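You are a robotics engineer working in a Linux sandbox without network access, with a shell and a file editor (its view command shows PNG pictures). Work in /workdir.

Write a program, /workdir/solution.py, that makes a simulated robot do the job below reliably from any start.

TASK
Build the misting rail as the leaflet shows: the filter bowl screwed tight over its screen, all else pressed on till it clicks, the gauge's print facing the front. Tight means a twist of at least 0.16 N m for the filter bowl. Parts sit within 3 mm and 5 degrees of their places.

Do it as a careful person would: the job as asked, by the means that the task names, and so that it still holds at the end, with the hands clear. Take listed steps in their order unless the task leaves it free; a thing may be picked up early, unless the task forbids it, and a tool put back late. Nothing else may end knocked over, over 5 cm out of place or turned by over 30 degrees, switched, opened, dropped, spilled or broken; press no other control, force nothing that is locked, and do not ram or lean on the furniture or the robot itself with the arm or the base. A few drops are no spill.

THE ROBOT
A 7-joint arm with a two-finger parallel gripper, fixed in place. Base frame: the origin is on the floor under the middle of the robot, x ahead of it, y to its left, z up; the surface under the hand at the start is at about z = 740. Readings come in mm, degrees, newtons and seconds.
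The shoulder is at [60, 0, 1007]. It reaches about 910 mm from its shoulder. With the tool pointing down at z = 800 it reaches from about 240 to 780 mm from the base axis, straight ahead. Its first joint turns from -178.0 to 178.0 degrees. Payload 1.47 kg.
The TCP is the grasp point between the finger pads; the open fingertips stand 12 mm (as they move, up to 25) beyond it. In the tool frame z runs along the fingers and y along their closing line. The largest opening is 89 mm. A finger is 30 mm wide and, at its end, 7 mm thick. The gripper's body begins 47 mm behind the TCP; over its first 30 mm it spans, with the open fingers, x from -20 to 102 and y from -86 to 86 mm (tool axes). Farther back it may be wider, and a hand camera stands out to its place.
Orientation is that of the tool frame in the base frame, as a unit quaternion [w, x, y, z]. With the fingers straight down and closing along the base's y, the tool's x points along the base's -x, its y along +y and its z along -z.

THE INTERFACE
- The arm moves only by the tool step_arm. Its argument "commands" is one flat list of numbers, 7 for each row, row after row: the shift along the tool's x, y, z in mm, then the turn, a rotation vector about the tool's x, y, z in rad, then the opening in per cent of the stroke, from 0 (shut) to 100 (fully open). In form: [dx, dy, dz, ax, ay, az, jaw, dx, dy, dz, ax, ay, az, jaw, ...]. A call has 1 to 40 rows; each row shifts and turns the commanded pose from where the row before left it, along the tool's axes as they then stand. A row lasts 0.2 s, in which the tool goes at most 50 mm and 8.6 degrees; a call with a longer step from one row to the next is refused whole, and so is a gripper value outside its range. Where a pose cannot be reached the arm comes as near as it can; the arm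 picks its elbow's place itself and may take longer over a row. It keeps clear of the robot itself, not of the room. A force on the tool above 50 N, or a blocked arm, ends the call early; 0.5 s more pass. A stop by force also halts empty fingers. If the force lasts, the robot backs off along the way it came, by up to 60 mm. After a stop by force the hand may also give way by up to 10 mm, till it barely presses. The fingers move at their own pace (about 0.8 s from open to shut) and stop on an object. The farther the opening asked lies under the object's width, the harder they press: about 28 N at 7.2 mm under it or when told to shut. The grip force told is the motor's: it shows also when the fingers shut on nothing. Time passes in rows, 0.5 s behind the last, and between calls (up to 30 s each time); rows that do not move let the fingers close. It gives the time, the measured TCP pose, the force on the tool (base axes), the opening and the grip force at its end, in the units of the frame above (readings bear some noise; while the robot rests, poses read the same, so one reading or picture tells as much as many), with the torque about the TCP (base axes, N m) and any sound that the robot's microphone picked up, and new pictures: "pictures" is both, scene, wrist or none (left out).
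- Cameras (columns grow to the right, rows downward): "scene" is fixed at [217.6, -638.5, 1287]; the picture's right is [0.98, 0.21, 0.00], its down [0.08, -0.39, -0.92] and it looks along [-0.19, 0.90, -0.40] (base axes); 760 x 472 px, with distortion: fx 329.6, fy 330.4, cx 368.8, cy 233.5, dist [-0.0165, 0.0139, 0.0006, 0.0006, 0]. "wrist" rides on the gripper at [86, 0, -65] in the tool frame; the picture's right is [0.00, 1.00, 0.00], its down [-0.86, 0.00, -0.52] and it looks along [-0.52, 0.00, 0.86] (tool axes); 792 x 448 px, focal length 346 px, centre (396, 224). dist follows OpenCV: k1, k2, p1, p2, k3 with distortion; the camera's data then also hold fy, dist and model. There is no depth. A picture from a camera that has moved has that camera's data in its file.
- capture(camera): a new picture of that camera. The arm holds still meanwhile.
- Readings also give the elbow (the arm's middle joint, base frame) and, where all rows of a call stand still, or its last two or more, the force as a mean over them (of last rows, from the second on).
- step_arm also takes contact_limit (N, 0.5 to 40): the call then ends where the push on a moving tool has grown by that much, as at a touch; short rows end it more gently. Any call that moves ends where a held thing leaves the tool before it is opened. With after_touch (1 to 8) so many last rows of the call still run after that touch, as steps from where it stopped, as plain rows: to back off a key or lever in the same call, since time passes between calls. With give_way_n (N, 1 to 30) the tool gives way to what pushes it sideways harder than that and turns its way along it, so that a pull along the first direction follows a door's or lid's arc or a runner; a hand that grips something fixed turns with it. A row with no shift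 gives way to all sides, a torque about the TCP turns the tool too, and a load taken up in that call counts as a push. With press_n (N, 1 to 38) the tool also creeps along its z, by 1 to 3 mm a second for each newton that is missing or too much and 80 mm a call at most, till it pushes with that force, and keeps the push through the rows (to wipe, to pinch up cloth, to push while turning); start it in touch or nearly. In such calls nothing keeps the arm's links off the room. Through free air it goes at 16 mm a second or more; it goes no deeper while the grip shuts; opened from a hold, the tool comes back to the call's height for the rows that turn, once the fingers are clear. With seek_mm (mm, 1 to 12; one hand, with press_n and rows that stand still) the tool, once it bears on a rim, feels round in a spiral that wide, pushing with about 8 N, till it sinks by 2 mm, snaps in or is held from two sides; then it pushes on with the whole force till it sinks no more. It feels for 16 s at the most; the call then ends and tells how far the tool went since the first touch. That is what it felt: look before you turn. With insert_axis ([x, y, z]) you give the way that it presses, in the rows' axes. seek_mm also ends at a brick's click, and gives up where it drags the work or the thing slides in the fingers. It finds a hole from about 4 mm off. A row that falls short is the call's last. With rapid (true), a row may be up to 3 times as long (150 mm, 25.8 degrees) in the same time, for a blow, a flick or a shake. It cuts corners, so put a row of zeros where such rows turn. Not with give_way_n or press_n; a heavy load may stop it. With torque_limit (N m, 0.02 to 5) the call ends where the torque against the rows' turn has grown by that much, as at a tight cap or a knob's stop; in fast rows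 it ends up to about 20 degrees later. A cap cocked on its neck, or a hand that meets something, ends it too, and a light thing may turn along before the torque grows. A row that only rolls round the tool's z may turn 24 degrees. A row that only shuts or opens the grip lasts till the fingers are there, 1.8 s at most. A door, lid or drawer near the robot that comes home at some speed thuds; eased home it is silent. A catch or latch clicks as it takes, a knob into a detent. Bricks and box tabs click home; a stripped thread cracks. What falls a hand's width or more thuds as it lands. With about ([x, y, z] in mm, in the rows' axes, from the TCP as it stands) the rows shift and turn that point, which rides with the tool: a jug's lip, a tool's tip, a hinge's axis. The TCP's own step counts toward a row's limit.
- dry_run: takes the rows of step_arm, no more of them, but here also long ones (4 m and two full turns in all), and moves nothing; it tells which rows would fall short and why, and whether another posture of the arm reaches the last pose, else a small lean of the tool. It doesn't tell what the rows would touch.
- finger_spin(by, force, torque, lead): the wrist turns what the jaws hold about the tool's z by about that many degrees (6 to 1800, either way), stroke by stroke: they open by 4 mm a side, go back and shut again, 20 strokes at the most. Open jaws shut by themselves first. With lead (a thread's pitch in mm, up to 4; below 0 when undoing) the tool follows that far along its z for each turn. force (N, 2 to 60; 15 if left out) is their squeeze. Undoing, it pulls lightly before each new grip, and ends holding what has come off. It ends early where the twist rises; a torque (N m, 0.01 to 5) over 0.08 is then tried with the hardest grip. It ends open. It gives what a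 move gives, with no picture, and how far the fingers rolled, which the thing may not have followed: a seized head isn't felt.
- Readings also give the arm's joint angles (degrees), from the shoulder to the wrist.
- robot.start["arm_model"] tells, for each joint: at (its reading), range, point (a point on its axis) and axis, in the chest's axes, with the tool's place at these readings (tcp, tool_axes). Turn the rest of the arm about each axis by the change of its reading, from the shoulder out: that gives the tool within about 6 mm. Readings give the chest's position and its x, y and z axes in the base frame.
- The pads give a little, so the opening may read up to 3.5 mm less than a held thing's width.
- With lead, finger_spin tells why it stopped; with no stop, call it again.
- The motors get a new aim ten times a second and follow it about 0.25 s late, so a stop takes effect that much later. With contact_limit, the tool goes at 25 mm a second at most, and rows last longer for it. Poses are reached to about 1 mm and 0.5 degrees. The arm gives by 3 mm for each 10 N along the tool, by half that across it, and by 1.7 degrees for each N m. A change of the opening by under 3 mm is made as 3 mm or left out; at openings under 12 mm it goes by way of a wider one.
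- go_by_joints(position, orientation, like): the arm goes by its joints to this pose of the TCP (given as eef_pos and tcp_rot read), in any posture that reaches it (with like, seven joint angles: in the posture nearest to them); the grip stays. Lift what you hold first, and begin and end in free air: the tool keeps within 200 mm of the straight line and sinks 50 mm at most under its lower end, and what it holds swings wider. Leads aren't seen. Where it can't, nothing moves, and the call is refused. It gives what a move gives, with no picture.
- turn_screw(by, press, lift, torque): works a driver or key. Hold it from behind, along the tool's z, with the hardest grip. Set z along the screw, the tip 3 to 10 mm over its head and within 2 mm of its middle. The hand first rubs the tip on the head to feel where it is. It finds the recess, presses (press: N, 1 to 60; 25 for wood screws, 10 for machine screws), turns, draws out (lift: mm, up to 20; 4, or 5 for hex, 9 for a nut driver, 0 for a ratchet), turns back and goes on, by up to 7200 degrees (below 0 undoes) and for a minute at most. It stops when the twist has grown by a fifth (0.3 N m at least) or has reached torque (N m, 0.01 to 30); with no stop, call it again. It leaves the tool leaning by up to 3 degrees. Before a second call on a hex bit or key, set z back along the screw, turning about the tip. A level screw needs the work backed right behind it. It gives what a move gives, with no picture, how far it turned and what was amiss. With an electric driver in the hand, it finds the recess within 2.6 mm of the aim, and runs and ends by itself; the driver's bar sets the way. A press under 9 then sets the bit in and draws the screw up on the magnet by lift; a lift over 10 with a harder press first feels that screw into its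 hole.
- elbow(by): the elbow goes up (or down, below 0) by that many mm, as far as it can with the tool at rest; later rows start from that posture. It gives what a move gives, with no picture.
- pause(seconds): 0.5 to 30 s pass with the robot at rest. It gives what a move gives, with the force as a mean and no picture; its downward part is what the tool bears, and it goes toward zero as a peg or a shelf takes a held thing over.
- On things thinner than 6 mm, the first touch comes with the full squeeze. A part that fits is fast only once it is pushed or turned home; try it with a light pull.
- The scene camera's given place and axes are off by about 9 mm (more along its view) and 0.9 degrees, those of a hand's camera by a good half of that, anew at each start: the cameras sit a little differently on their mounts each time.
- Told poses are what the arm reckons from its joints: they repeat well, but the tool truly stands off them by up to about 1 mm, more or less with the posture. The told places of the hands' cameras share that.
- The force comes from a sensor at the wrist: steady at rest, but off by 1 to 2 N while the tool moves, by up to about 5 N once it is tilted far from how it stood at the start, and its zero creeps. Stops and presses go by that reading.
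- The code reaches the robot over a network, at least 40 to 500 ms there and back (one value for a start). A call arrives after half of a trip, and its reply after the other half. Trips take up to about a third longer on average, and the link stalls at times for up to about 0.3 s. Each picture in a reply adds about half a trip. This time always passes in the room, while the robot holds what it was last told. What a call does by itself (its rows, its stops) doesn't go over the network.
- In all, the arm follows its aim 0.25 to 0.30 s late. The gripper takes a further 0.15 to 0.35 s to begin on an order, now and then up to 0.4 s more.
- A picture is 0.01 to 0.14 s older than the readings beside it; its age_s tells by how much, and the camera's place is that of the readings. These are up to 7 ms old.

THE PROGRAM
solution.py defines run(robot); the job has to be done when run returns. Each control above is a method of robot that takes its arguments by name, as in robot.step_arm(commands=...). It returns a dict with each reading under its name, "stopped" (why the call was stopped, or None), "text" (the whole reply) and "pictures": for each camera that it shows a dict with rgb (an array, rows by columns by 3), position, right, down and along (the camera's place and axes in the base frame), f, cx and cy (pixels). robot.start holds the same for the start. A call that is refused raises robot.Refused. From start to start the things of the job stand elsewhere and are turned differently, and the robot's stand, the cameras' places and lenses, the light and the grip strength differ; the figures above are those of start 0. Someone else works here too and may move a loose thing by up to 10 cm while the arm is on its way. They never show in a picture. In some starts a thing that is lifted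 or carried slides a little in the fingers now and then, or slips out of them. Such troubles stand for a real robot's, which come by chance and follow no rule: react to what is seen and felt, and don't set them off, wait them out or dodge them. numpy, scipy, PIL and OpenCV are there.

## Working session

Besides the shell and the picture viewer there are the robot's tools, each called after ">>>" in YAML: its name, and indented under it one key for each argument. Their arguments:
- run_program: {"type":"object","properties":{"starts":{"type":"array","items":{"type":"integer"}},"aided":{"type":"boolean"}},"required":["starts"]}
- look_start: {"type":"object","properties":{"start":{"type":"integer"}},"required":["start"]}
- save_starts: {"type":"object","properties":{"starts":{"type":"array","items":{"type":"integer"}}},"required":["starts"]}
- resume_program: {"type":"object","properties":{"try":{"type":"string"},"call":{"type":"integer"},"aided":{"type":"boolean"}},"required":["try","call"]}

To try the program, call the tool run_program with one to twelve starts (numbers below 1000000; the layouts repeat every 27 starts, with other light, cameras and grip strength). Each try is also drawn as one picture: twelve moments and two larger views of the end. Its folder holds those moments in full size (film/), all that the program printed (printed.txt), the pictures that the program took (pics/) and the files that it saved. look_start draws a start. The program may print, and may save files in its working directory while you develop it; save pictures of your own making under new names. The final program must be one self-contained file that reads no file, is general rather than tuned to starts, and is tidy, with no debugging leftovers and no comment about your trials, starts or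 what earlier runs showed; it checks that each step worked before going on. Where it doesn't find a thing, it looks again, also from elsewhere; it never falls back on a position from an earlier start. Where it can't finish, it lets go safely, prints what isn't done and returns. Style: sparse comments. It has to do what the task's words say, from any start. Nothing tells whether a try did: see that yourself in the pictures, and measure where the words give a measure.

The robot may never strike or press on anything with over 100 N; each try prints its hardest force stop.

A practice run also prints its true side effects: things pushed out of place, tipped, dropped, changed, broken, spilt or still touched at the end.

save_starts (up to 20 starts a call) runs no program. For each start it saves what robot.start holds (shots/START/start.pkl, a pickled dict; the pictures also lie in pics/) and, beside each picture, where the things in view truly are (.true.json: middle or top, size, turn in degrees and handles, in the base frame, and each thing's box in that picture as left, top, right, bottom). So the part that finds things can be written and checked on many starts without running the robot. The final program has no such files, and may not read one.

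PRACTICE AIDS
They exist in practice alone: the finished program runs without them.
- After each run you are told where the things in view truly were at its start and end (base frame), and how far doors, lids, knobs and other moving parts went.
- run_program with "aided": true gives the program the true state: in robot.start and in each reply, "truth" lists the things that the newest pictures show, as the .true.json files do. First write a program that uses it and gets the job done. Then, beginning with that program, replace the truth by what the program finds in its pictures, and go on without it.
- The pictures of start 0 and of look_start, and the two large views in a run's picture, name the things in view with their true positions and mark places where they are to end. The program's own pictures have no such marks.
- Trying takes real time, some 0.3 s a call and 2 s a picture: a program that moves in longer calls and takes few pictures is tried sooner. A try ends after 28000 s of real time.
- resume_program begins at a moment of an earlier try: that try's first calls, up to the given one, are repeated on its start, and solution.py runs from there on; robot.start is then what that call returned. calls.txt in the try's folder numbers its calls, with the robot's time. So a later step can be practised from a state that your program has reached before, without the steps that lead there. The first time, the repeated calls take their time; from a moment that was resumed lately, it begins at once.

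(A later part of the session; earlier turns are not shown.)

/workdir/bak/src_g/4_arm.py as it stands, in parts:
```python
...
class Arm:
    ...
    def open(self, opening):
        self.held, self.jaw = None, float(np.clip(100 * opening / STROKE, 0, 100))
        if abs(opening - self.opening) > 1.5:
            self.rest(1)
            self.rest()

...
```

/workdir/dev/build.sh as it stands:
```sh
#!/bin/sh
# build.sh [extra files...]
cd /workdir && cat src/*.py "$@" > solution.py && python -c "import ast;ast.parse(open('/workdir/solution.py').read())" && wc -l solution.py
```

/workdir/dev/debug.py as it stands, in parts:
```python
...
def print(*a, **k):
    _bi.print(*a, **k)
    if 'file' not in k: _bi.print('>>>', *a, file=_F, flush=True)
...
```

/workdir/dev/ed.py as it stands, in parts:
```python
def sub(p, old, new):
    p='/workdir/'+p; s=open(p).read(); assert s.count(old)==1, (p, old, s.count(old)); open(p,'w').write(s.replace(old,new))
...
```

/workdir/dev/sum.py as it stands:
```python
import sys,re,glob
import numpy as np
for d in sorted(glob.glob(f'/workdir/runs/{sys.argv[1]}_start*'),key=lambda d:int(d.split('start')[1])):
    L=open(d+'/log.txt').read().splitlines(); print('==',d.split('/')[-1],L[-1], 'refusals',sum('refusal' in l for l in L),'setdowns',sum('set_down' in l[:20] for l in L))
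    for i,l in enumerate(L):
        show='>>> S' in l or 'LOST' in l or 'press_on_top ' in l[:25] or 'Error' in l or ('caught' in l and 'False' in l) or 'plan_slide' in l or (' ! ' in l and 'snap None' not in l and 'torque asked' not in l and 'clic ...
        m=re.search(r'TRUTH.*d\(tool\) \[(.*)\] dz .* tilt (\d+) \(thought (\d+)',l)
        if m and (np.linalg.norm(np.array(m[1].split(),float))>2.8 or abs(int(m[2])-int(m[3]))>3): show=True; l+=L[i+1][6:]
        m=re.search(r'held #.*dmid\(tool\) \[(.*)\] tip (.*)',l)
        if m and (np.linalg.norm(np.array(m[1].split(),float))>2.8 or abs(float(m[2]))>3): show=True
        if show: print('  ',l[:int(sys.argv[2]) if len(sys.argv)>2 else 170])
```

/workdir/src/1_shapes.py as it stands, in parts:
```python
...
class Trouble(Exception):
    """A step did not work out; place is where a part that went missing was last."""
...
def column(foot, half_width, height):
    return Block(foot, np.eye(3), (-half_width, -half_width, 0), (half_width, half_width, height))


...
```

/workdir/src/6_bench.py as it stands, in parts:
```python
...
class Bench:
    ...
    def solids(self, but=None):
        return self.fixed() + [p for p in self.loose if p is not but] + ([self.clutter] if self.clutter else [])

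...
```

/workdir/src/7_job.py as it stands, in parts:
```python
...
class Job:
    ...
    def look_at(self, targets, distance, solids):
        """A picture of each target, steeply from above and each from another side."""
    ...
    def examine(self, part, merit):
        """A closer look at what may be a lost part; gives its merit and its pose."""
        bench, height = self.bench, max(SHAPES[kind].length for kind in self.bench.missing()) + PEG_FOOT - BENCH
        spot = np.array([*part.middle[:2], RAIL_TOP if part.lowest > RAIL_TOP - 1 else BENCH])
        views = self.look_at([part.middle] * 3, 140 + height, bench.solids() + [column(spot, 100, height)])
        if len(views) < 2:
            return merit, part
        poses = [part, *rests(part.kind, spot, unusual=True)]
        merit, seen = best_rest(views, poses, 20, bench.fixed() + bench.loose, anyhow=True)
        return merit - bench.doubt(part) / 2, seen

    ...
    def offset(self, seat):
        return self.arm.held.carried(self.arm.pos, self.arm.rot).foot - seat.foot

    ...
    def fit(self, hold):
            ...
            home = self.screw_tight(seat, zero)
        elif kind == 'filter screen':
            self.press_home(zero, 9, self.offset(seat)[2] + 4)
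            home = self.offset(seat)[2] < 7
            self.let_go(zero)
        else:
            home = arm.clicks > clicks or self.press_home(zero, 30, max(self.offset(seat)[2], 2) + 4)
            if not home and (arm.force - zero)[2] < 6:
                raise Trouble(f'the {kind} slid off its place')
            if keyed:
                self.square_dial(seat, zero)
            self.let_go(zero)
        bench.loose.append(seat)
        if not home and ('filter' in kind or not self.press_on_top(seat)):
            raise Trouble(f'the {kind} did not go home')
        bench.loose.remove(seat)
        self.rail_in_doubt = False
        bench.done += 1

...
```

```bash
cd /workdir && dev/build.sh && grep -h LANDED runs/07[4-9]_*/log.txt runs/080_*/log.txt | grep -v filter | awk '{print $NF}' | sort -n | awk '{a[NR]=$1} END{print NR; for(i=1;i<=5;i++) printf a[i]" "; print ""; print a[int(NR*.05)], a[int(NR*.5)], a[int(NR*.95)]; for(i=NR-9;i<=NR;i++) printf a[i]" "; print ""}'; grep -n "examine\|sight " runs/080_start370/log.txt | tail -20; cat dev/ed.py; cat src/5_grasps.py
```

```text
2264 solution.py
441
-8.7 -7.0 -2.6 -1.9 -1.6 
-1.0 -0.2 1.0
1.5 1.7 1.7 1.8 1.9 1.9 1.9 2.3 5.0 23.5 
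4:[113] sight  -> (0.57 filter screen@[ 56.9 647.7 740. ]) #21 
15:[170] sight  -> (0.59 filter bowl@[163.7 792.3 740. ]) #23 
18:[237] examine (filter bowl@[286.4 610.9 759.3]/[-0.73, -0.68, 0.0] 0.26) -> (0.33 filter bowl@[303.6 591.1 759.3]/[-0.75, -0.66, 0.0]) #29 3s
20:[282] examine (filter bowl@[-104.4  771.7  759.3]/[-0.95, 0.32, 0.0] 0.41) -> (0.41 filter bowl@[-104.4  771.7  759.3]/[-0.95, 0.32, 0.0]) #42 
23:[305] sight  -> (0.00 None) #43 
25:[324] examine (filter bowl@[-104.2  772.   759.3]/[-0.95, 0.31, 0.0] 0.32) -> (0.32 filter bowl@[-104.2  772.   759.3]/[-0.95, 0.31, 0.0]) #46 
27:[324] examine (filter bowl@[-104.1  772.   759.3]/[-0.95, 0.31, 0.0] 0.27) -> (0.27 filter bowl@[-104.1  772.   759.3]/[-0.95, 0.31, 0.0]) #46 
29:[489] examine (filter bowl@[-168.6  572.6  759.3]/[0.7, 0.71, 0.0] 0.37) -> (0.12 filter bowl@[-158.5  584.3  759.3]/[-0.71, -0.7, 0.0]) #76 2s
31:[506] examine (filter bowl@[529.  385.4 779.1]/[-0.83, 0.56, 0.06] 0.36) -> (0.30 filter bowl@[528.1 387.1 778.7]/[-0.83, 0.55, -0.03]) #79 3s
33:[523] examine (filter bowl@[-194.2  598.   759.3]/[0.7, 0.71, 0.0] 0.35) -> (0.16 filter bowl@[-190.5  592.7  794. ]/[0.0, 0.0, -1.0]) #82 
35:[536] examine (filter bowl@[-26.2 451.3 759.3]/[-0.73, -0.68, 0.0] 0.29) -> (0.20 filter bowl@[-34.1 456.9 759.3]/[-0.71, -0.71, 0.0]) #85 
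38:[654] examine (filter bowl@[525.6 377.8 762. ]/[-0.81, 0.53, 0.25] 0.29) -> (0.30 filter bowl@[533.7 394.8 759.3]/[-0.81, 0.59, 0.0]) #104 2s
40:[741] examine (filter bowl@[-205.9  610.   759.3]/[0.71, 0.71, 0.0] 0.34) -> (0.12 filter bowl@[-172.7  598.6  759.3]/[-0.67, -0.74, 0.0]) #121 3s
42:[760] examine (filter bowl@[478.9 423.7 760. ]/[0.81, -0.58, -0.04] 0.32) -> (0.33 filter bowl@[527.  382.4 759.3]/[-0.81, 0.59, 0.0]) #124 
44:[774] examine (filter bowl@[-168.6  572.8  759.3]/[0.71, 0.71, 0.0] 0.30) -> (0.07 filter bowl@[-142.4  579.5  759.3]/[-0.71, -0.7, 0.0]) #127 
46:[786] examine (filter bowl@[-110.3  514.6  759.3]/[0.71, 0.7, 0.0] 0.30) -> (0.11 filter bowl@[-82.3 506.9 759.3]/[-0.76, -0.65, 0.0]) #130 
49:[967] examine (filter bowl@[-179.2  583.2  759.3]/[0.7, 0.71, 0.0] 0.37) -> (0.20 filter bowl@[-188.8  594.3  759.3]/[0.7, 0.71, 0.0]) #163 3s
51:[980] examine (filter bowl@[-137.7  542.1  759.3]/[0.71, 0.7, 0.0] 0.27) -> (0.11 filter bowl@[-115.4  537.7  759.3]/[-0.53, -0.85, 0.0]) #166 
53:[992] examine (filter bowl@[-115.6  520.   759.3]/[0.71, 0.7, 0.0] 0.25) -> (0.09 filter bowl@[-98.8 520.8 759.3]/[-0.52, -0.85, 0.0]) #169 
55:[1004] examine (filter bowl@[-26.5 451.6 759.3]/[-0.72, -0.69, 0.0] 0.24) -> (0.16 filter bowl@[-67.9 423.3 759.3]/[0.76, 0.65, 0.0]) #172 
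def sub(p, old, new):
    p='/workdir/'+p; s=open(p).read(); assert s.count(old)==1, (p, old, s.count(old)); open(p,'w').write(s.replace(old,new))
def between(p, a, b, new):
    p='/workdir/'+p; s=open(p).read(); i=s.index(a); j=s.index(b,i) if b else len(s); open(p,'w').write(s[:i]+new+s[j:])
S,V,F,A,G,B,J,D='src/1_shapes.py src/2_vision.py src/3_finding.py src/4_arm.py src/5_grasps.py src/6_bench.py src/7_job.py dev/debug.py'.split()


ROLLS = turn(np.arange(0.0, 360.0, 10.0)[:, None] * UP)
SPARE = 12.0
LIFT = 45.0


class Hold:
    """A way to have a part in the fingers; part is given in the tool frame."""

    def __init__(self, part, width, cost=0.0):
        self.part, self.width, self.cost = part, width, cost
        self.skew = abs(part.axis[1]) > 0.3
        self.lean = np.degrees(np.arctan2(part.axis[0], -part.axis[2]))

    def tool_pose(self, part, roll):
        rot = part.rot @ roll @ self.part.rot.T
        return part.foot - rot @ self.part.foot, rot


@functools.cache
def holds(kind, far=False):
    """For each lean the firmest hold, and shallower ones that keep the fingers off the bench.

    far adds holds at the very fingertips, for a part at the edge of the arm's reach.
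    """
    shape = SHAPES[kind]
    width, low, high = shape.grip
    tip, found = fingertip(width), []
    corners = np.array([[-15, 0, tip], [15, 0, tip]])
    spots = np.array([(x, 0, tip - depth) for x in range(-14, 15) for depth in range(-20, 28)])
    for lean in range(-180, 180, 15):
        rot = turn([0.0, 180.0 - lean, 0.0])
        axis, side = rot[:, 2], rot[:, 0] * np.sign(rot[2, 0])
        feet = spots - axis * (low + high) / 2
        line = feet[:, None] + np.linspace(low, high, 21)[:, None] * axis
        inside = np.minimum(15 - np.abs(line[..., 0]), np.minimum(tip - line[..., 2], line[..., 2] - tip + 34))
        contact = np.clip(inside / 4, 0, 1).mean(1) * (high - low)
        cost = 12 / np.maximum(contact, 0.1) + norm(spots - [0, 0, tip - 10]) / 20
        top = feet[:, 2] + min(z * axis[2] - r * abs(axis[0]) for r, z in shape.profile)
        cost[(top < -38) | (contact < 4)] = np.inf
        along, across = ((corners - feet[:, None]) @ direction for direction in (axis, side))
        past_end = -along.min(1) if axis[2] < 0 else along.max(1) - shape.length
        past_side = across.max(1) - shape.radius
        picks = set()
        for end_room, side_room, outward in itertools.product((-99, 2.5), (-99, 2.5, 6), (0, 0.12 * far, 0.25 * far)):
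            allowed = np.where((past_end <= -end_room) & (past_side <= -side_room), cost, np.inf)
            if np.isfinite(allowed.min()):
                picks.add(np.argmin(allowed - outward * spots[:, 2]))
        found += [Hold(Part(kind, feet[i], rot), width, cost[i]) for i in sorted(picks)]
    return found + ([] if 'riser' in kind else skew_holds(kind))


def skew_holds(kind):
    """Holds across the ends or corners of a lying part, good only to fetch it nearer."""
    shape, found = SHAPES[kind], []
    for lean, skew in itertools.product(range(-45, 61, 15), np.arange(22.5, 360, 22.5)):
        level, up = turn([0.0, -lean, 0.0])[:, 0], -turn([0.0, -lean, 0.0])[:, 2]
        along, across, _ = heading(skew)
        axis = along * level + [0, across, 0]
        width = shape.length * abs(across) + 2 * shape.radius * abs(along)
        corner = np.array([-15 * np.sign(lean), 0, fingertip(min(width, 2 * shape.radius))])
        rise = min(shape.radius - 2.5, 12)
        reach = np.clip(rise / np.tan(np.radians(max(abs(lean), 1))), 0, 30) - rise * np.tan(np.radians(abs(lean)))
        middle = corner + rise * up + np.sign(lean) * reach / 2 * level
        if skew != 180:
            part = Part(kind, middle - axis * shape.length / 2, np.column_stack([np.cross(up, axis), up, axis]))
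            found.append(Hold(part, width, 5 if abs(along) < 0.1 or abs(across) < 0.5 else 7))
    return found


def touch_hold(kind, lean, x, cost, spin=0.0):
    """The shut fingers on a point, which meets their end x mm from its middle."""
    return Hold(Part(kind, [x, 0, fingertip(0)], turn([0.0, 180.0 - lean, 0.0]) @ turn(spin * UP)), 0.0, cost)


def way_out(rot):
    """The most upward direction in which open fingers slide off a part."""
    closing = rot[..., 1]
    return unit(UP - closing * closing[..., 2:])


def crowding(gap, blocked):
    return np.where(gap > 1, 4 * (np.maximum(14 - gap, 0) / 12) ** 2, blocked)


def grasp_costs(kin, part, ways, obstacles, rolls=ROLLS):
    """For each hold and roll about the part's axis: a cost, and the posture just above the grasp.

    obstacles are pairs of a solid and the cost of being blocked by it.
    """
    poses = [hold.tool_pose(part, rolls) for hold in ways]
    hands = [hand_spheres(hold.width + SPARE, hold.width) for hold in ways]
    centres, radii = np.concatenate([placed(hand, *pose) for hand, pose in zip(hands, poses)]), hands[0][:, 3]
    pos, rot = (np.concatenate(column) for column in zip(*poses))
    floor = (centres[..., 2] - radii - np.minimum(radii / 4, 8)).min(1) - BENCH
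    sideways = np.repeat([0.03 if hold.skew else 0.5 for hold in ways], len(rolls))
    left = np.flatnonzero((floor > 1.5) & (np.abs(rot[:, 2, 1]) < sideways))
    cost, above = np.full(len(pos), np.inf), np.zeros((len(pos), 7))
    joints, cost[left] = kin.solve(pos[left], rot[left])
    joints, left = joints[np.isfinite(cost[left])], left[np.isfinite(cost[left])]
    if len(left):
        out = way_out(rot[left])
        above[left], strain = kin.solve(pos[left] + LIFT * out, rot[left], joints)
        cost[left] = np.maximum(cost[left], strain)
        links, link_radii = kin.spheres(joints, hands[0][:0])
        cost[left[(links[..., 2] - link_radii).min(1) < BENCH + 10]] = np.inf
        for solid, blocked in obstacles:
            gaps = [clearance(centres[left] + rise * out[:, None], radii, [solid], 14)
                    for rise in np.linspace(0, LIFT, 4)]
            cost[left] += crowding(np.min([*gaps, clearance(links, link_radii + 6, [solid], 14)], 0), blocked)
    return cost.reshape(len(ways), -1), above.reshape(len(ways), -1, 7)


def fitting_cost(hold):
    """What counts against fitting a part in this hold; the bowl is screwed on straight from above."""
    if hold.skew or abs(hold.lean) > (3 if 'bowl' in hold.part.kind else 100):
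        return np.inf
    return abs(hold.lean) / 45 + 3 * (hold.lean < -25) + 6 * (hold.lean < -50)
```

```bash
cd /workdir && python - <<'E'
exec(open('dev/ed.py').read())
sub(J, """        views = self.look_at([part.middle] * 3, 140 + height, bench.solids() + [column(spot, 100, height)])
        if len(views) < 2:
            return merit, part
""", """        solids = bench.solids() + [column(spot, 100, height)]
        views = self.look_at([part.middle] * 3, 140 + height, solids)
        if len(views) < 2:
            views += self.look_at([part.middle] * 3, 260 + height, solids)
        if len(views) < 2:
            return merit, part
""")
sub(J, """                raise Trouble(f'the {kind} slid off its place')
""", """                raise Trouble(f'the {kind} slid off its place')
            if home and self.offset(seat)[2] > 12:
                raise Trouble(f'the {kind} stands too high')
""")
E
grep -n "sight_support\|LANDED\|TEST\|>>>\|! " runs/080_start371/log.txt | tail -30
```

```text
90:>>> Setback: the long riser does not let the fingers round it.
113:[974] sight_support  -> [-0.4 -0.2  0. ]  
118:[994]    ! snap None
122:[1001]   LANDED pressure gauge lean -0 err x 0.1 y -0.1 z 0.0
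127:>>> Setback: TEST dropped the short riser at [561. 230. 889.].
134:[1110] sight_support  -> [-0.1 -0.   0. ]  
138:[1126]    ! snap None
141:[1134]   LANDED short riser lean -0 err x 0.1 y 0.2 z 0.2
147:[1164] sight_support  -> [ 0.  -0.2  0. ]  
151:[1179]    ! snap None
154:[1186]   LANDED short riser lean 15 err x -0.0 y 0.2 z -0.5
160:[1218] sight_support  -> [-0.2  0.3  0. ]  
164:[1237]    ! snap None
167:[1241]   LANDED long riser lean 0 err x 0.5 y -0.5 z -0.5
172:>>> Setback: TEST dropped the long riser at [585. 129. 960.].
179:[1348] sight_support  -> [-0.   0.1  0. ]  
183:[1364]    ! snap None
186:[1370]   LANDED long riser lean -0 err x 0.3 y -0.0 z -1.0
192:>>> Setback: TEST dropped the orange nozzle at [569. 209. 902.].
204:>>> Setback: the place on the manifold cannot be seen.
223:[1900] sight_support  -> [0. 0. 0.]  2s
224:[1903]    ! snap None
240:[1977]   LANDED orange nozzle lean 60 err x 1.5 y -0.5 z 23.5
242:>>> Setback: the orange nozzle was not found.
245:>>> Setback: the orange nozzle was not found.
246:>>> Setback: the orange nozzle was not found.
247:>>> Setback: the orange nozzle was not found.
248:>>> Setback: the orange nozzle was not found.
249:>>> Setback: TEST gives up.
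250:>>> Not done: fitting the orange nozzle, fitting the blue nozzle, fitting the blue nozzle
```

```bash
cd /workdir && grep -H "LOST" runs/0[5-7]*_*/log.txt | cut -c1-220 | tail -50; grep -h LAST runs/07[6-9]*/log.txt | tail -8
```

```text
runs/050_start230/log.txt:[508]   LOST short riser from [514.4  43.6 866.7] at [573.5  57.2 877.9] ['run', 'build', 'next_step', 'fit', 'carry', 'travel', 'swing'] grasp_force: 22.2 | joint angles: [6.8, 14.8, -0.4, 113.
runs/052_start231/log.txt:[643]   LOST long riser from [464.3 214.9 906.2] at [599.6 233.  929.6] ['run', 'build', 'next_step', 'fit', 'carry', 'travel', 'swing'] 0.0 | grasp_force: 20.7 | joint angles: [21.9, 24.5, 1.4,
runs/052_start232/log.txt:[313]   LOST valve wheel from [446.2 208.  818.3] at [562.5 250.9 843.1] ['run', 'build', 'next_step', 'fit', 'carry', 'travel', 'swing'] grasp_force: 21.2 | joint angles: [26.1, 25.6, 0.4, 103.
runs/052_start232/log.txt:[610]   LOST long riser from [406.5  75.1 906.6] at [547.1  50.6 927.4] ['run', 'build', 'next_step', 'fit', 'carry', 'travel', 'swing'] dth: 0.0 | grasp_force: 20.1 | joint angles: [9.2, 6.6, -
runs/052_start238/log.txt:[152]   LOST blue nozzle from [616.1 100.3 812.7] at [591.9  88.8 814.3] ['draw_rail_nearer', 'move_aside', 'g', 'set_down', 'carry', 'travel', 'swing'] ipper_width: 0.0 | grasp_force: 21.3 | jo
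runs/053_start239/log.txt:[488]   LOST short riser from [490.1  40.7 821.8] at [490.1  40.8 867. ] ['take', 'rise', '_g', 'glide', 'send', '_c', 'call'] 133.5, 0.0, 45.4, 55.9] | elbow: [117.0, 5.9, 1298.9] | joints allo
runs/053_start239/log.txt:[749]   LOST orange nozzle from [579.8 353.5 772.4] at [579.4 353.3 817.7] ['take', 'rise', '_g', 'glide', 'send', '_c', 'call'] 4.5, 29.4, 10.0, 125.7] | elbow: [235.0, 76.1, 1235.0] | joints a
runs/054_start250/log.txt:[805]   LOST long riser from [475.5 283.9 861. ] at [476.1 284.4 905.9] ['take', 'rise', '_g', 'glide', 'send', '_c', 'call'] 30.7, -2.6, 32.5, 6.3] | elbow: [111.1, 34.2, 1298.1] | joints allow
runs/055_start255/log.txt:[793]   LOST long riser from [418.1 325.  906.3] at [605.6 130.2 973.9] ['run', 'build', 'next_step', 'fit', 'carry', 'travel', 'swing'] asp_force: 20.3 | joint angles: [12.8, 17.5, 0.7, 93.4, 0
runs/055_start258/log.txt:[315]   LOST valve wheel from [690.6 349.3 857.4] at [696.2 107.9 856.4] ['run', 'build', 'next_step', 'fit', 'carry', 'travel', 'swing'] rasp_force: 22.9 | joint angles: [15.1, 33.2, -3.6, 93.0
runs/056_start261/log.txt:[222]   LOST filter bowl from [489.5 414.9 905.3] at [499.5 373.4 877.9] ['build', 'next_step', 'g', 'set_down', 'carry', 'travel', 'swing']  | grasp_force: 2.0 | joint angles: [38.2, 36.1, 4.0,
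runs/056_start261/log.txt:[743]   LOST long riser from [420.6 213.2 861.7] at [421.  212.9 906.9] ['take', 'rise', '_g', 'glide', 'send', '_c', 'call'] 33.2, 1.0, 52.0, -50.4] | elbow: [81.0, 15.9, 1303.9] | joints allow
runs/058_start275/log.txt:[610]   LOST long riser from [527.2 272.8 906.4] at [565.5 271.4 908.1] ['run', 'build', 'next_step', 'fit', 'carry', 'travel', 'swing'] er_width: 0.0 | grasp_force: 20.6 | joint angles: [31.6, 
runs/058_start276/log.txt:[816]   LOST orange nozzle from [557.4 118.5 875.6] at [589.3 137.1 897.8] ['travel', 'swing', '_g', 'glide', 'send', '_c', 'call'] , -24.4] | elbow: [142.9, 22.0, 1292.0] | joints allow a turn 
runs/059_start281/log.txt:[280]   LOST filter bowl from [542.3  15.5 812.1] at [557.5  12.9 913.1] ['build', 'next_step', 'g', 'set_down', 'carry', 'travel', 'swing'] grasp_force: 2.3 | joint angles: [13.0, 10.7, -8.5, 1
runs/072_start314/log.txt:[524]   LOST short riser from [516.3 108.9 905.8] at [528.6 201.3 920.9] ['run', 'build', 'next_step', 'fit', 'carry', 'travel', 'swing']  | joint angles: [15.2, 17.9, 4.4, 100.6, 8.7, 71.9, 40.
runs/072_start318/log.txt:[270]   LOST long riser from [526.4 415.  861.6] at [526.9 415.  905.9] ['take', 'rise', '_g', 'glide', 'send', '_c', 'call'] .6, 0.0, 65.1, -17.9] | elbow: [211.2, 136.0, 1224.3] | joints allow
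runs/073_start327/log.txt:[744]   LOST blue nozzle from [426.7 494.8 771.3] at [427.3 495.2 816.1] ['take', 'rise', '_g', 'glide', 'send', '_c', 'call'] 3, -8.2, 73.7, -36.4] | elbow: [194.9, 214.0, 1164.0] | joints allo
runs/074_start332/log.txt:[515]   LOST short riser from [269.4 366.3 905.6] at [269.3 366.3 905.5] ['run', 'build', 'next_step', 'fit', 'carry', 'travel', 'swing'] pper_width: 0.0 | grasp_force: 21.1 | joint angles: [54.
runs/074_start334/log.txt:[299]   LOST filter bowl from [563.3 401.2 771.3] at [562.5 401.  815.6] ['take', 'rise', '_g', 'glide', 'send', '_c', 'call']  -27.8, 58.8, -72.1] | elbow: [210.1, 193.1, 1177.0] | joints allow
runs/077_start349/log.txt:[597]   LOST long riser from [535.2 149.  906.8] at [629.2 165.7 923.9] ['run', 'build', 'next_step', 'fit', 'carry', 'travel', 'swing'] ipper_width: 0.0 | grasp_force: 20.4 | joint angles: [16.
runs/078_start357/log.txt:[912]   LOST blue nozzle from [510.1  92.6 830.5] at [540.6 122.7 851.9] ['travel', 'swing', '_g', 'glide', 'send', '_c', 'call'] , -20.5, 0.8, -84.3] | elbow: [137.2, 14.8, 1294.0] | joints all
runs/079_start363/log.txt:[913]   LOST orange nozzle from [597.1 162.9 928.7] at [586.7 174.5 962.5] ['travel', 'swing', '_g', 'glide', 'send', '_c', 'call'] 1.3, -9.0] | elbow: [145.0, 47.1, 1288.0] | joints allow a tur
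[1179] LAST 2 [[0.52, None], [0.67, 0.67], [0.85, 0.8], [0.85, 0.79], [0.75, 0.64], [0.78, 0.74], [None, 0.86]]
[1297] LAST 2 [[0.5, 0.54], [0.73, 0.74], [0.87, 0.85], [0.91, 0.7], [0.79, 0.52], [0.85, 0.59], [None, 0.95]]
[955] LAST 2 [[0.56, None], [0.72, None], [0.84, 0.82], [None, 0.61], [None, 0.82], [None, 0.72], [None, 0.6]]
[961] LAST 2 [[0.59, 0.51], [0.71, 0.73], [0.86, 0.87], [0.77, 0.62], [0.68, 0.69], [None, 0.69], [None, 0.84]]
[948] LAST 2 [[0.6, 0.43], [0.72, 0.74], [0.8, 0.78], [0.6, 0.63], [0.5, 0.47], [0.67, 0.41], [None, 0.57]]
[829] LAST 2 [[0.53, None], [0.77, 0.72], [0.85, 0.87], [0.85, 0.85], [0.79, 0.75], [0.8, 0.77], [0.9, None]]
[965] LAST 2 [[0.54, 0.62], [0.75, 0.73], [0.88, 0.87], [0.88, 0.78], [0.81, 0.73], [0.84, 0.78], [None, 0.9]]
```

```bash
cd /workdir && python - <<'E'
exec(open('dev/ed.py').read())
sub(J, """            if home and self.offset(seat)[2] > 12:
                raise Trouble(f'the {kind} stands too high')
""", """            home = home and self.offset(seat)[2] < 12
""")
E
dev/build.sh dev/debug.py
```

```text
2400 solution.py
```

>>> run_program:
  starts: [375,376,377,378,379,380,381]

```text
start 375: the program ran to its end; ended at 1057 s after 587 calls; force stops 0; side effects: none; picture: runs/081_start375/film.png
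truly, at the start (base frame, mm): mist manifold middle [658.0, 203.0, 768.0], turned -82.0 degrees; filter screen middle [479.0, 519.0, 757.0], turned -118.0 degrees; filter bowl middle [637.0, 546.0, 767.0], turned -112.0 degrees; valve wheel middle [598.0, 458.0, 753.0], turned -121.0 degrees; pressure gauge middle [512.0, 355.0, 755.0], turned -60.0 degrees; long riser middle [500.0, 257.0, 808.0], turned -85.0 degrees; blue nozzle middle [442.0, 151.0, 750.0], turned 176.0 degrees; short riser middle [511.0, 125.0, 788.0], turned -85.0 degrees; orange nozzle middle [488.0, 12.0, 750.0], turned -42.0 degrees; short riser middle [507.0, 169.0, 788.0], turned -85.0 degrees; orange nozzle middle [545.0, 63.0, 750.0], turned -132.0 degrees; long riser middle [503.0, 213.0, 808.0], turned -85.0 degrees; blue nozzle middle [756.0, 210.0, 750.0], turned -136.0 degrees; peg strip middle [505.0, 191.0, 753.0], turned -85.0 degrees
truly, at the end (base frame, mm): mist manifold middle [658.0, 203.0, 768.0], turned -82.0 degrees; filter screen middle [638.0, 333.0, 801.0], turned -139.0 degrees; filter bowl middle [638.0, 334.0, 804.0], turned -116.0 degrees; valve wheel middle [647.0, 279.0, 789.0], turned -117.0 degrees; pressure gauge middle [655.0, 225.0, 791.0], turned -82.0 degrees; long riser middle [662.0, 175.0, 830.0], turned -97.0 degrees; blue nozzle middle [662.0, 175.0, 885.0], turned 72.0 degrees; short riser middle [668.0, 134.0, 810.0], turned -88.0 degrees; orange nozzle middle [674.0, 92.0, 845.0], turned -72.0 degrees; short riser middle [674.0, 92.0, 810.0], turned -107.0 degrees; orange nozzle middle [668.0, 134.0, 845.0], turned -160.0 degrees; long riser middle [681.0, 51.0, 830.0], turned -106.0 degrees; blue nozzle middle [681.0, 51.0, 885.0], turned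 -92.0 degrees
Setback: the blue nozzle is not where it was seen.
The misting rail is built.

start 376: the program ran to its end; ended at 1031 s after 544 calls; force stops 0; side effects: none; picture: runs/081_start376/film.png
truly, at the start (base frame, mm): mist manifold middle [709.0, 222.0, 768.0], turned -89.0 degrees; filter screen middle [513.0, 459.0, 757.0], turned -38.0 degrees; filter bowl middle [598.0, 408.0, 759.0], turned -129.0 degrees; valve wheel middle [456.0, 314.0, 753.0], turned 29.0 degrees; pressure gauge middle [515.0, 383.0, 755.0], turned -146.0 degrees; long riser middle [535.0, 148.0, 808.0], turned -91.0 degrees; blue nozzle middle [601.0, 228.0, 750.0], turned -98.0 degrees; short riser middle [531.0, 16.0, 788.0], turned -91.0 degrees; orange nozzle middle [458.0, 147.0, 750.0], turned 59.0 degrees; short riser middle [532.0, 60.0, 788.0], turned -91.0 degrees; orange nozzle middle [510.0, -94.0, 750.0], turned -32.0 degrees; long riser middle [534.0, 104.0, 808.0], turned -91.0 degrees; blue nozzle middle [457.0, -2.0, 750.0], turned -85.0 degrees; peg strip middle [533.0, 82.0, 753.0], turned -91.0 degrees
truly, at the end (base frame, mm): mist manifold middle [679.0, 196.0, 768.0], turned -89.0 degrees; filter screen middle [675.0, 328.0, 801.0], turned -54.0 degrees; filter bowl middle [676.0, 328.0, 804.0], turned 155.0 degrees; valve wheel middle [677.0, 273.0, 789.0], turned 70.0 degrees; pressure gauge middle [678.0, 218.0, 791.0], turned -89.0 degrees; long riser middle [680.0, 168.0, 830.0], turned -89.0 degrees; blue nozzle middle [682.0, 42.0, 885.0], turned 168.0 degrees; short riser middle [681.0, 126.0, 810.0], turned -80.0 degrees; orange nozzle middle [682.0, 84.0, 845.0], turned -89.0 degrees; short riser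 middle [682.0, 84.0, 810.0], turned -108.0 degrees; orange nozzle middle [681.0, 126.0, 845.0], turned -178.0 degrees; long riser middle [683.0, 42.0, 830.0], turned -100.0 degrees; blue nozzle middle [680.0, 168.0, 885.0], turned 143.0 degrees
The misting rail is built.

start 377: the program ran to its end; ended at 932 s after 502 calls; force stops 0; side effects: none; picture: runs/081_start377/film.png
truly, at the start (base frame, mm): mist manifold middle [702.0, 55.0, 768.0], turned 94.0 degrees; filter screen middle [573.0, 524.0, 757.0], turned -111.0 degrees; filter bowl middle [662.0, 483.0, 767.0], turned -79.0 degrees; valve wheel middle [560.0, 439.0, 753.0], turned 90.0 degrees; pressure gauge middle [589.0, 303.0, 755.0], turned 19.0 degrees; long riser middle [514.0, 264.0, 808.0], turned -92.0 degrees; blue nozzle middle [511.0, -99.0, 750.0], turned 55.0 degrees; short riser middle [509.0, 132.0, 788.0], turned -92.0 degrees; orange nozzle middle [579.0, -16.0, 750.0], turned -96.0 degrees; short riser middle [511.0, 176.0, 788.0], turned -92.0 degrees; orange nozzle middle [473.0, 73.0, 750.0], turned 9.0 degrees; long riser middle [512.0, 220.0, 808.0], turned -92.0 degrees; blue nozzle middle [606.0, 44.0, 750.0], turned 86.0 degrees; peg strip middle [512.0, 198.0, 753.0], turned -92.0 degrees
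truly, at the end (base frame, mm): mist manifold middle [702.0, 55.0, 768.0], turned 94.0 degrees; filter screen middle [710.0, -77.0, 801.0], turned -176.0 degrees; filter bowl middle [711.0, -77.0, 804.0], turned -118.0 degrees; valve wheel middle [707.0, -22.0, 789.0], turned 104.0 degrees; pressure gauge middle [703.0, 33.0, 791.0], turned 95.0 degrees; long riser middle [700.0, 83.0, 830.0], turned -118.0 degrees; blue nozzle middle [700.0, 83.0, 885.0], turned -176.0 degrees; short riser middle [697.0, 125.0, 810.0], turned -98.0 degrees; orange nozzle middle [694.0, 167.0, 845.0], turned -175.0 degrees; short riser middle [694.0, 167.0, 810.0], turned -118.0 degrees; orange nozzle middle [697.0, 125.0, 845.0], turned -176.0 degrees; long riser middle [691.0, 209.0, 830.0], turned -97.0 degrees; blue nozzle middle [691.0, 209.0, 885.0], turned 113.0 degrees
Setback: the filter bowl is not where it was seen.
The misting rail is built.

start 378: the program ran to its end; ended at 1209 s after 583 calls; force stops 0; side effects: none; picture: runs/081_start378/film.png
truly, at the start (base frame, mm): mist manifold middle [560.0, 332.0, 768.0], turned -37.0 degrees; filter screen middle [288.0, 344.0, 757.0], turned -18.0 degrees; filter bowl middle [469.0, 578.0, 759.0], turned 60.0 degrees; valve wheel middle [285.0, 566.0, 753.0], turned -153.0 degrees; pressure gauge middle [387.0, 263.0, 755.0], turned 53.0 degrees; long riser middle [489.0, 235.0, 808.0], turned -74.0 degrees; blue nozzle middle [619.0, 71.0, 750.0], turned 152.0 degrees; short riser middle [525.0, 108.0, 788.0], turned -74.0 degrees; orange nozzle middle [659.0, 23.0, 750.0], turned 17.0 degrees; short riser middle [513.0, 151.0, 788.0], turned -74.0 degrees; orange nozzle middle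 [837.0, 147.0, 750.0], turned 123.0 degrees; long riser middle [501.0, 193.0, 808.0], turned -74.0 degrees; blue nozzle middle [557.0, -14.0, 750.0], turned -85.0 degrees; blue seedling pot middle [154.0, 522.0, 787.0], turned 54.0 degrees; pink seedling pot middle [214.0, 603.0, 787.0], turned 36.0 degrees; sight cap middle [55.0, 564.0, 765.0], turned -45.0 degrees
truly, at the end (base frame, mm): mist manifold middle [560.0, 331.0, 768.0], turned -36.0 degrees; filter screen middle [453.0, 409.0, 801.0], turned -33.0 degrees; filter bowl middle [454.0, 410.0, 804.0], turned -118.0 degrees; valve wheel middle [498.0, 377.0, 789.0], turned -150.0 degrees; pressure gauge middle [542.0, 344.0, 791.0], turned -37.0 degrees; long riser middle [582.0, 315.0, 830.0], turned -71.0 degrees; blue nozzle middle [582.0, 315.0, 885.0], turned -155.0 degrees; short riser middle [616.0, 290.0, 810.0], turned -62.0 degrees; orange nozzle middle [616.0, 290.0, 845.0], turned -147.0 degrees; short riser middle [650.0, 265.0, 810.0], turned -81.0 degrees; orange nozzle middle [650.0, 265.0, 845.0], turned -91.0 degrees; long riser middle [684.0, 240.0, 830.0], turned -82.0 degrees; blue nozzle middle [684.0, 240.0, 885.0], turned -97.0 degrees
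Setback: the filter screen is not where it was seen.
The misting rail is built.

start 379: the program ran to its end; ended at 1089 s after 527 calls; force stops 0; side effects: none; picture: runs/081_start379/film.png
truly, at the start (base frame, mm): mist manifold middle [617.0, 322.0, 768.0], turned -109.0 degrees; filter screen middle [493.0, 547.0, 757.0], turned -119.0 degrees; filter bowl middle [689.0, 584.0, 767.0], turned -68.0 degrees; valve wheel middle [461.0, 608.0, 753.0], turned 117.0 degrees; pressure gauge middle [420.0, 382.0, 755.0], turned -50.0 degrees; long riser middle [478.0, 307.0, 808.0], turned -94.0 degrees; blue nozzle middle [409.0, -14.0, 750.0], turned -22.0 degrees; short riser middle [469.0, 175.0, 788.0], turned -94.0 degrees; orange nozzle middle [471.0, 67.0, 750.0], turned -71.0 degrees; short riser middle [472.0, 219.0, 788.0], turned -94.0 degrees; orange nozzle middle [632.0, 102.0, 750.0], turned 35.0 degrees; long riser middle [475.0, 263.0, 808.0], turned -94.0 degrees; blue nozzle middle [394.0, 210.0, 750.0], turned 177.0 degrees; peg strip middle [473.0, 241.0, 753.0], turned -94.0 degrees
truly, at the end (base frame, mm): mist manifold middle [592.0, 274.0, 768.0], turned -108.0 degrees; filter screen middle [632.0, 399.0, 801.0], turned -114.0 degrees; filter bowl middle [633.0, 399.0, 804.0], turned -175.0 degrees; valve wheel middle [615.0, 347.0, 789.0], turned 98.0 degrees; pressure gauge middle [598.0, 295.0, 791.0], turned -108.0 degrees; long riser middle [544.0, 127.0, 830.0], turned -112.0 degrees; blue nozzle middle [544.0, 127.0, 885.0], turned -67.0 degrees; short riser middle [570.0, 207.0, 810.0], turned -92.0 degrees; orange nozzle middle [570.0, 207.0, 845.0], turned 162.0 degrees; short riser middle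 [557.0, 167.0, 810.0], turned -101.0 degrees; orange nozzle middle [557.0, 167.0, 845.0], turned -106.0 degrees; long riser middle [583.0, 247.0, 830.0], turned -103.0 degrees; blue nozzle middle [583.0, 247.0, 885.0], turned 122.0 degrees
The misting rail is built.

start 380: the program ran to its end; ended at 959 s after 503 calls; force stops 0; side effects: none; picture: runs/081_start380/film.png
truly, at the start (base frame, mm): mist manifold middle [301.0, 501.0, 768.0], turned -171.0 degrees; filter screen middle [-11.0, 559.0, 757.0], turned -84.0 degrees; filter bowl middle [68.0, 569.0, 759.0], turned 10.0 degrees; valve wheel middle [-10.0, 621.0, 753.0], turned -34.0 degrees; pressure gauge middle [132.0, 314.0, 755.0], turned 46.0 degrees; long riser middle [321.0, 385.0, 808.0], turned -25.0 degrees; blue nozzle middle [525.0, 478.0, 750.0], turned -87.0 degrees; short riser middle [441.0, 329.0, 788.0], turned -25.0 degrees; orange nozzle middle [580.0, 399.0, 750.0], turned -64.0 degrees; short riser middle [401.0, 347.0, 788.0], turned -25.0 degrees; orange nozzle middle [587.0, 343.0, 750.0], turned -2.0 degrees; long riser middle [361.0, 366.0, 808.0], turned -25.0 degrees; blue nozzle middle [521.0, 295.0, 750.0], turned -18.0 degrees; peg strip middle [381.0, 357.0, 753.0], turned -25.0 degrees
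truly, at the end (base frame, mm): mist manifold middle [301.0, 501.0, 768.0], turned -171.0 degrees; filter screen middle [431.0, 521.0, 801.0], turned -110.0 degrees; filter bowl middle [432.0, 522.0, 804.0], turned -19.0 degrees; valve wheel middle [377.0, 513.0, 789.0], turned -86.0 degrees; pressure gauge middle [323.0, 505.0, 791.0], turned -170.0 degrees; long riser middle [274.0, 497.0, 830.0], turned -17.0 degrees; blue nozzle middle [149.0, 477.0, 885.0], turned 160.0 degrees; short riser middle [232.0, 490.0, 810.0], turned 5.0 degrees; orange nozzle middle [191.0, 484.0, 845.0], turned -171.0 degrees; short riser middle [191.0, 484.0, 810.0], turned -6.0 degrees; orange nozzle middle [232.0, 490.0, 845.0], turned -77.0 degrees; long riser middle [149.0, 477.0, 830.0], turned 4.0 degrees; blue nozzle middle [274.0, 497.0, 885.0], turned -31.0 degrees
The misting rail is built.

start 381: the program ran to its end; ended at 1103 s after 548 calls; force stops 0; side effects: none; picture: runs/081_start381/film.png
truly, at the start (base frame, mm): mist manifold middle [195.0, 619.0, 768.0], turned -179.0 degrees; filter screen middle [-84.0, 602.0, 757.0], turned -46.0 degrees; filter bowl middle [27.0, 459.0, 767.0], turned 33.0 degrees; valve wheel middle [84.0, 534.0, 753.0], turned -83.0 degrees; pressure gauge middle [-1.0, 526.0, 755.0], turned 97.0 degrees; long riser middle [136.0, 453.0, 808.0], turned -10.0 degrees; blue nozzle middle [429.0, 493.0, 750.0], turned 97.0 degrees; short riser middle [266.0, 432.0, 788.0], turned -10.0 degrees; orange nozzle middle [349.0, 480.0, 750.0], turned 90.0 degrees; short riser middle [223.0, 439.0, 788.0], turned -10.0 degrees; orange nozzle middle [370.0, 407.0, 750.0], turned -78.0 degrees; long riser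 middle [179.0, 446.0, 808.0], turned -10.0 degrees; blue nozzle middle [272.0, 532.0, 750.0], turned 64.0 degrees; peg strip middle [201.0, 442.0, 753.0], turned -10.0 degrees; blue seedling pot middle [-210.0, 428.0, 787.0], turned 99.0 degrees; pink seedling pot middle [-225.0, 528.0, 787.0], turned 81.0 degrees
truly, at the end (base frame, mm): mist manifold middle [194.0, 618.0, 768.0], turned -179.0 degrees; filter screen middle [327.0, 620.0, 801.0], turned -85.0 degrees; filter bowl middle [326.0, 620.0, 804.0], turned -5.0 degrees; valve wheel middle [271.0, 619.0, 789.0], turned -74.0 degrees; pressure gauge middle [216.0, 619.0, 791.0], turned -180.0 degrees; long riser middle [40.0, 617.0, 830.0], turned 2.0 degrees; blue nozzle middle [166.0, 618.0, 885.0], turned -99.0 degrees; short riser middle [124.0, 618.0, 810.0], turned 11.0 degrees; orange nozzle middle [124.0, 618.0, 845.0], turned -53.0 degrees; short riser middle [82.0, 617.0, 810.0], turned -9.0 degrees; orange nozzle middle [82.0, 617.0, 845.0], turned -90.0 degrees; long riser middle [166.0, 618.0, 830.0], turned -9.0 degrees; blue nozzle middle [40.0, 617.0, 885.0], turned -55.0 degrees
Setback: the valve wheel is not where it was seen.
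The misting rail is built.
```

View /workdir/runs/081_start377/film.png

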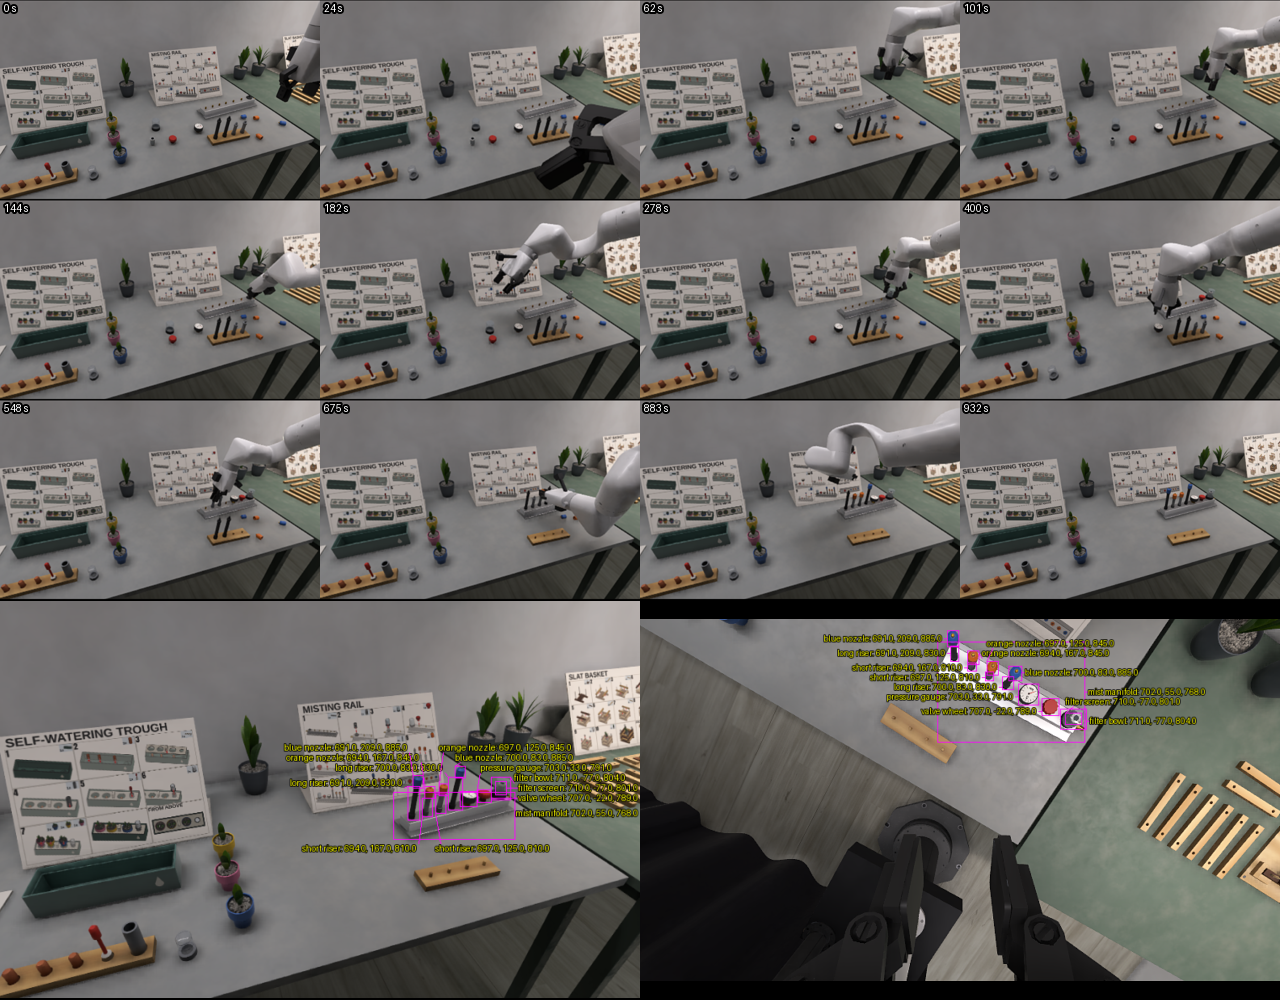

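```bash
cd /workdir; python dev/sum.py 081; ls runs/081_start377 runs/081_start377/film; ls shots | head -40; cat start0/pics/000_scene.json | head -60
```

```text
== 081_start375 [1057] END done 12 cpu 87 refusals 2 setdowns 3
   >>> Setback: the blue nozzle is not where it was seen.
== 081_start376 [1031] END done 12 cpu 66 refusals 1 setdowns 2
   [107] plan_slide (696.00) -> ([-30. -35.   0.] () .)  
== 081_start377 [932] END done 12 cpu 83 refusals 1 setdowns 0
   >>> Setback: the filter bowl is not where it was seen.
== 081_start378 [1209] END done 12 cpu 106 refusals 2 setdowns 3
   >>> Setback: the filter screen is not where it was seen.
   [259]   held #31 n1 m0.60 dmid(tool) [-3.1 -0.5  1.1] tip -0.8
   [263]   held #32 n2 m0.60 dmid(tool) [-3.1 -0.5  0.9] tip -0.9
   [976]   held #59 n1 m0.53 dmid(tool) [-2.7 -0.5  2.5] tip -1.2
   [980]   held #60 n2 m0.53 dmid(tool) [-0.8 -0.6  0.2] tip -3.6
== 081_start379 [1089] END done 12 cpu 66 refusals 1 setdowns 1
   [117] plan_slide (696.00) -> ([-25. -60.   0.] () .)  
== 081_start380 [959] END done 12 cpu 72 refusals 2 setdowns 1
== 081_start381 [1102] END done 12 cpu 78 refusals 1 setdowns 2
   >>> Setback: the valve wheel is not where it was seen.
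runs/081_start377:
L.pkl
calls.txt
film
film.png
log.txt
pics
printed.txt
solution.py

runs/081_start377/film:
00_0s.png
01_24s.png
02_62s.png
03_101s.png
04_144s.png
05_182s.png
06_278s.png
07_400s.png
08_548s.png
09_675s.png
10_883s.png
11_932s.png
0
1
10
11
12
13
14
15
16
17
18
19
2
20
21
22
23
24
25
26
3
4
5
6
7
8
9
{"position": [217.6, -638.5, 1287.0], "right": [0.9786, 0.2056, 0.0], "down": [0.0817, -0.3887, -0.9177], "along": [-0.1887, 0.8981, -0.3972], "f": 329.6, "cx": 368.8, "cy": 233.5, "fy": 330.4, "dist": [-0.0165, 0.0139, 0.0006, 0.0006, 0], "model": "radial", "age_s": 0.018}
```

```bash
cd /workdir && ls -t pics | head -60; ls runs/081_start377/pics | head -8
```

```text
m.png
m1.png
n.png
n0.png
m2.png
l013.png
l011.png
l008.png
l006.png
000_scene.json
000_scene.png
000_wrist.json
000_wrist.png
002_wrist.json
002_wrist.png
005_wrist.json
005_wrist.png
```

```bash
cd /workdir && python - <<'E'
import cv2,glob,numpy as np
fs=sorted(glob.glob('runs/081_start377/pics/*_wrist.png'))[:14]
print(fs)
ims=[cv2.resize(cv2.imread(f),None,fx=.4,fy=.4) for f in fs[2:14]]
cv2.imwrite('pics/m.png',np.vstack([np.hstack(ims[i:i+4]) for i in (0,4,8)]))
E
```

```text
['runs/081_start377/pics/000_wrist.png', 'runs/081_start377/pics/002_wrist.png', 'runs/081_start377/pics/005_wrist.png', 'runs/081_start377/pics/007_wrist.png', 'runs/081_start377/pics/010_wrist.png', 'runs/081_start377/pics/012_wrist.png', 'runs/081_start377/pics/015_wrist.png', 'runs/081_start377/pics/017_wrist.png', 'runs/081_start377/pics/020_wrist.png', 'runs/081_start377/pics/023_wrist.png', 'runs/081_start377/pics/025_wrist.png', 'runs/081_start377/pics/028_wrist.png', 'runs/081_start377/pics/030_wrist.png', 'runs/081_start377/pics/033_wrist.png']
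```

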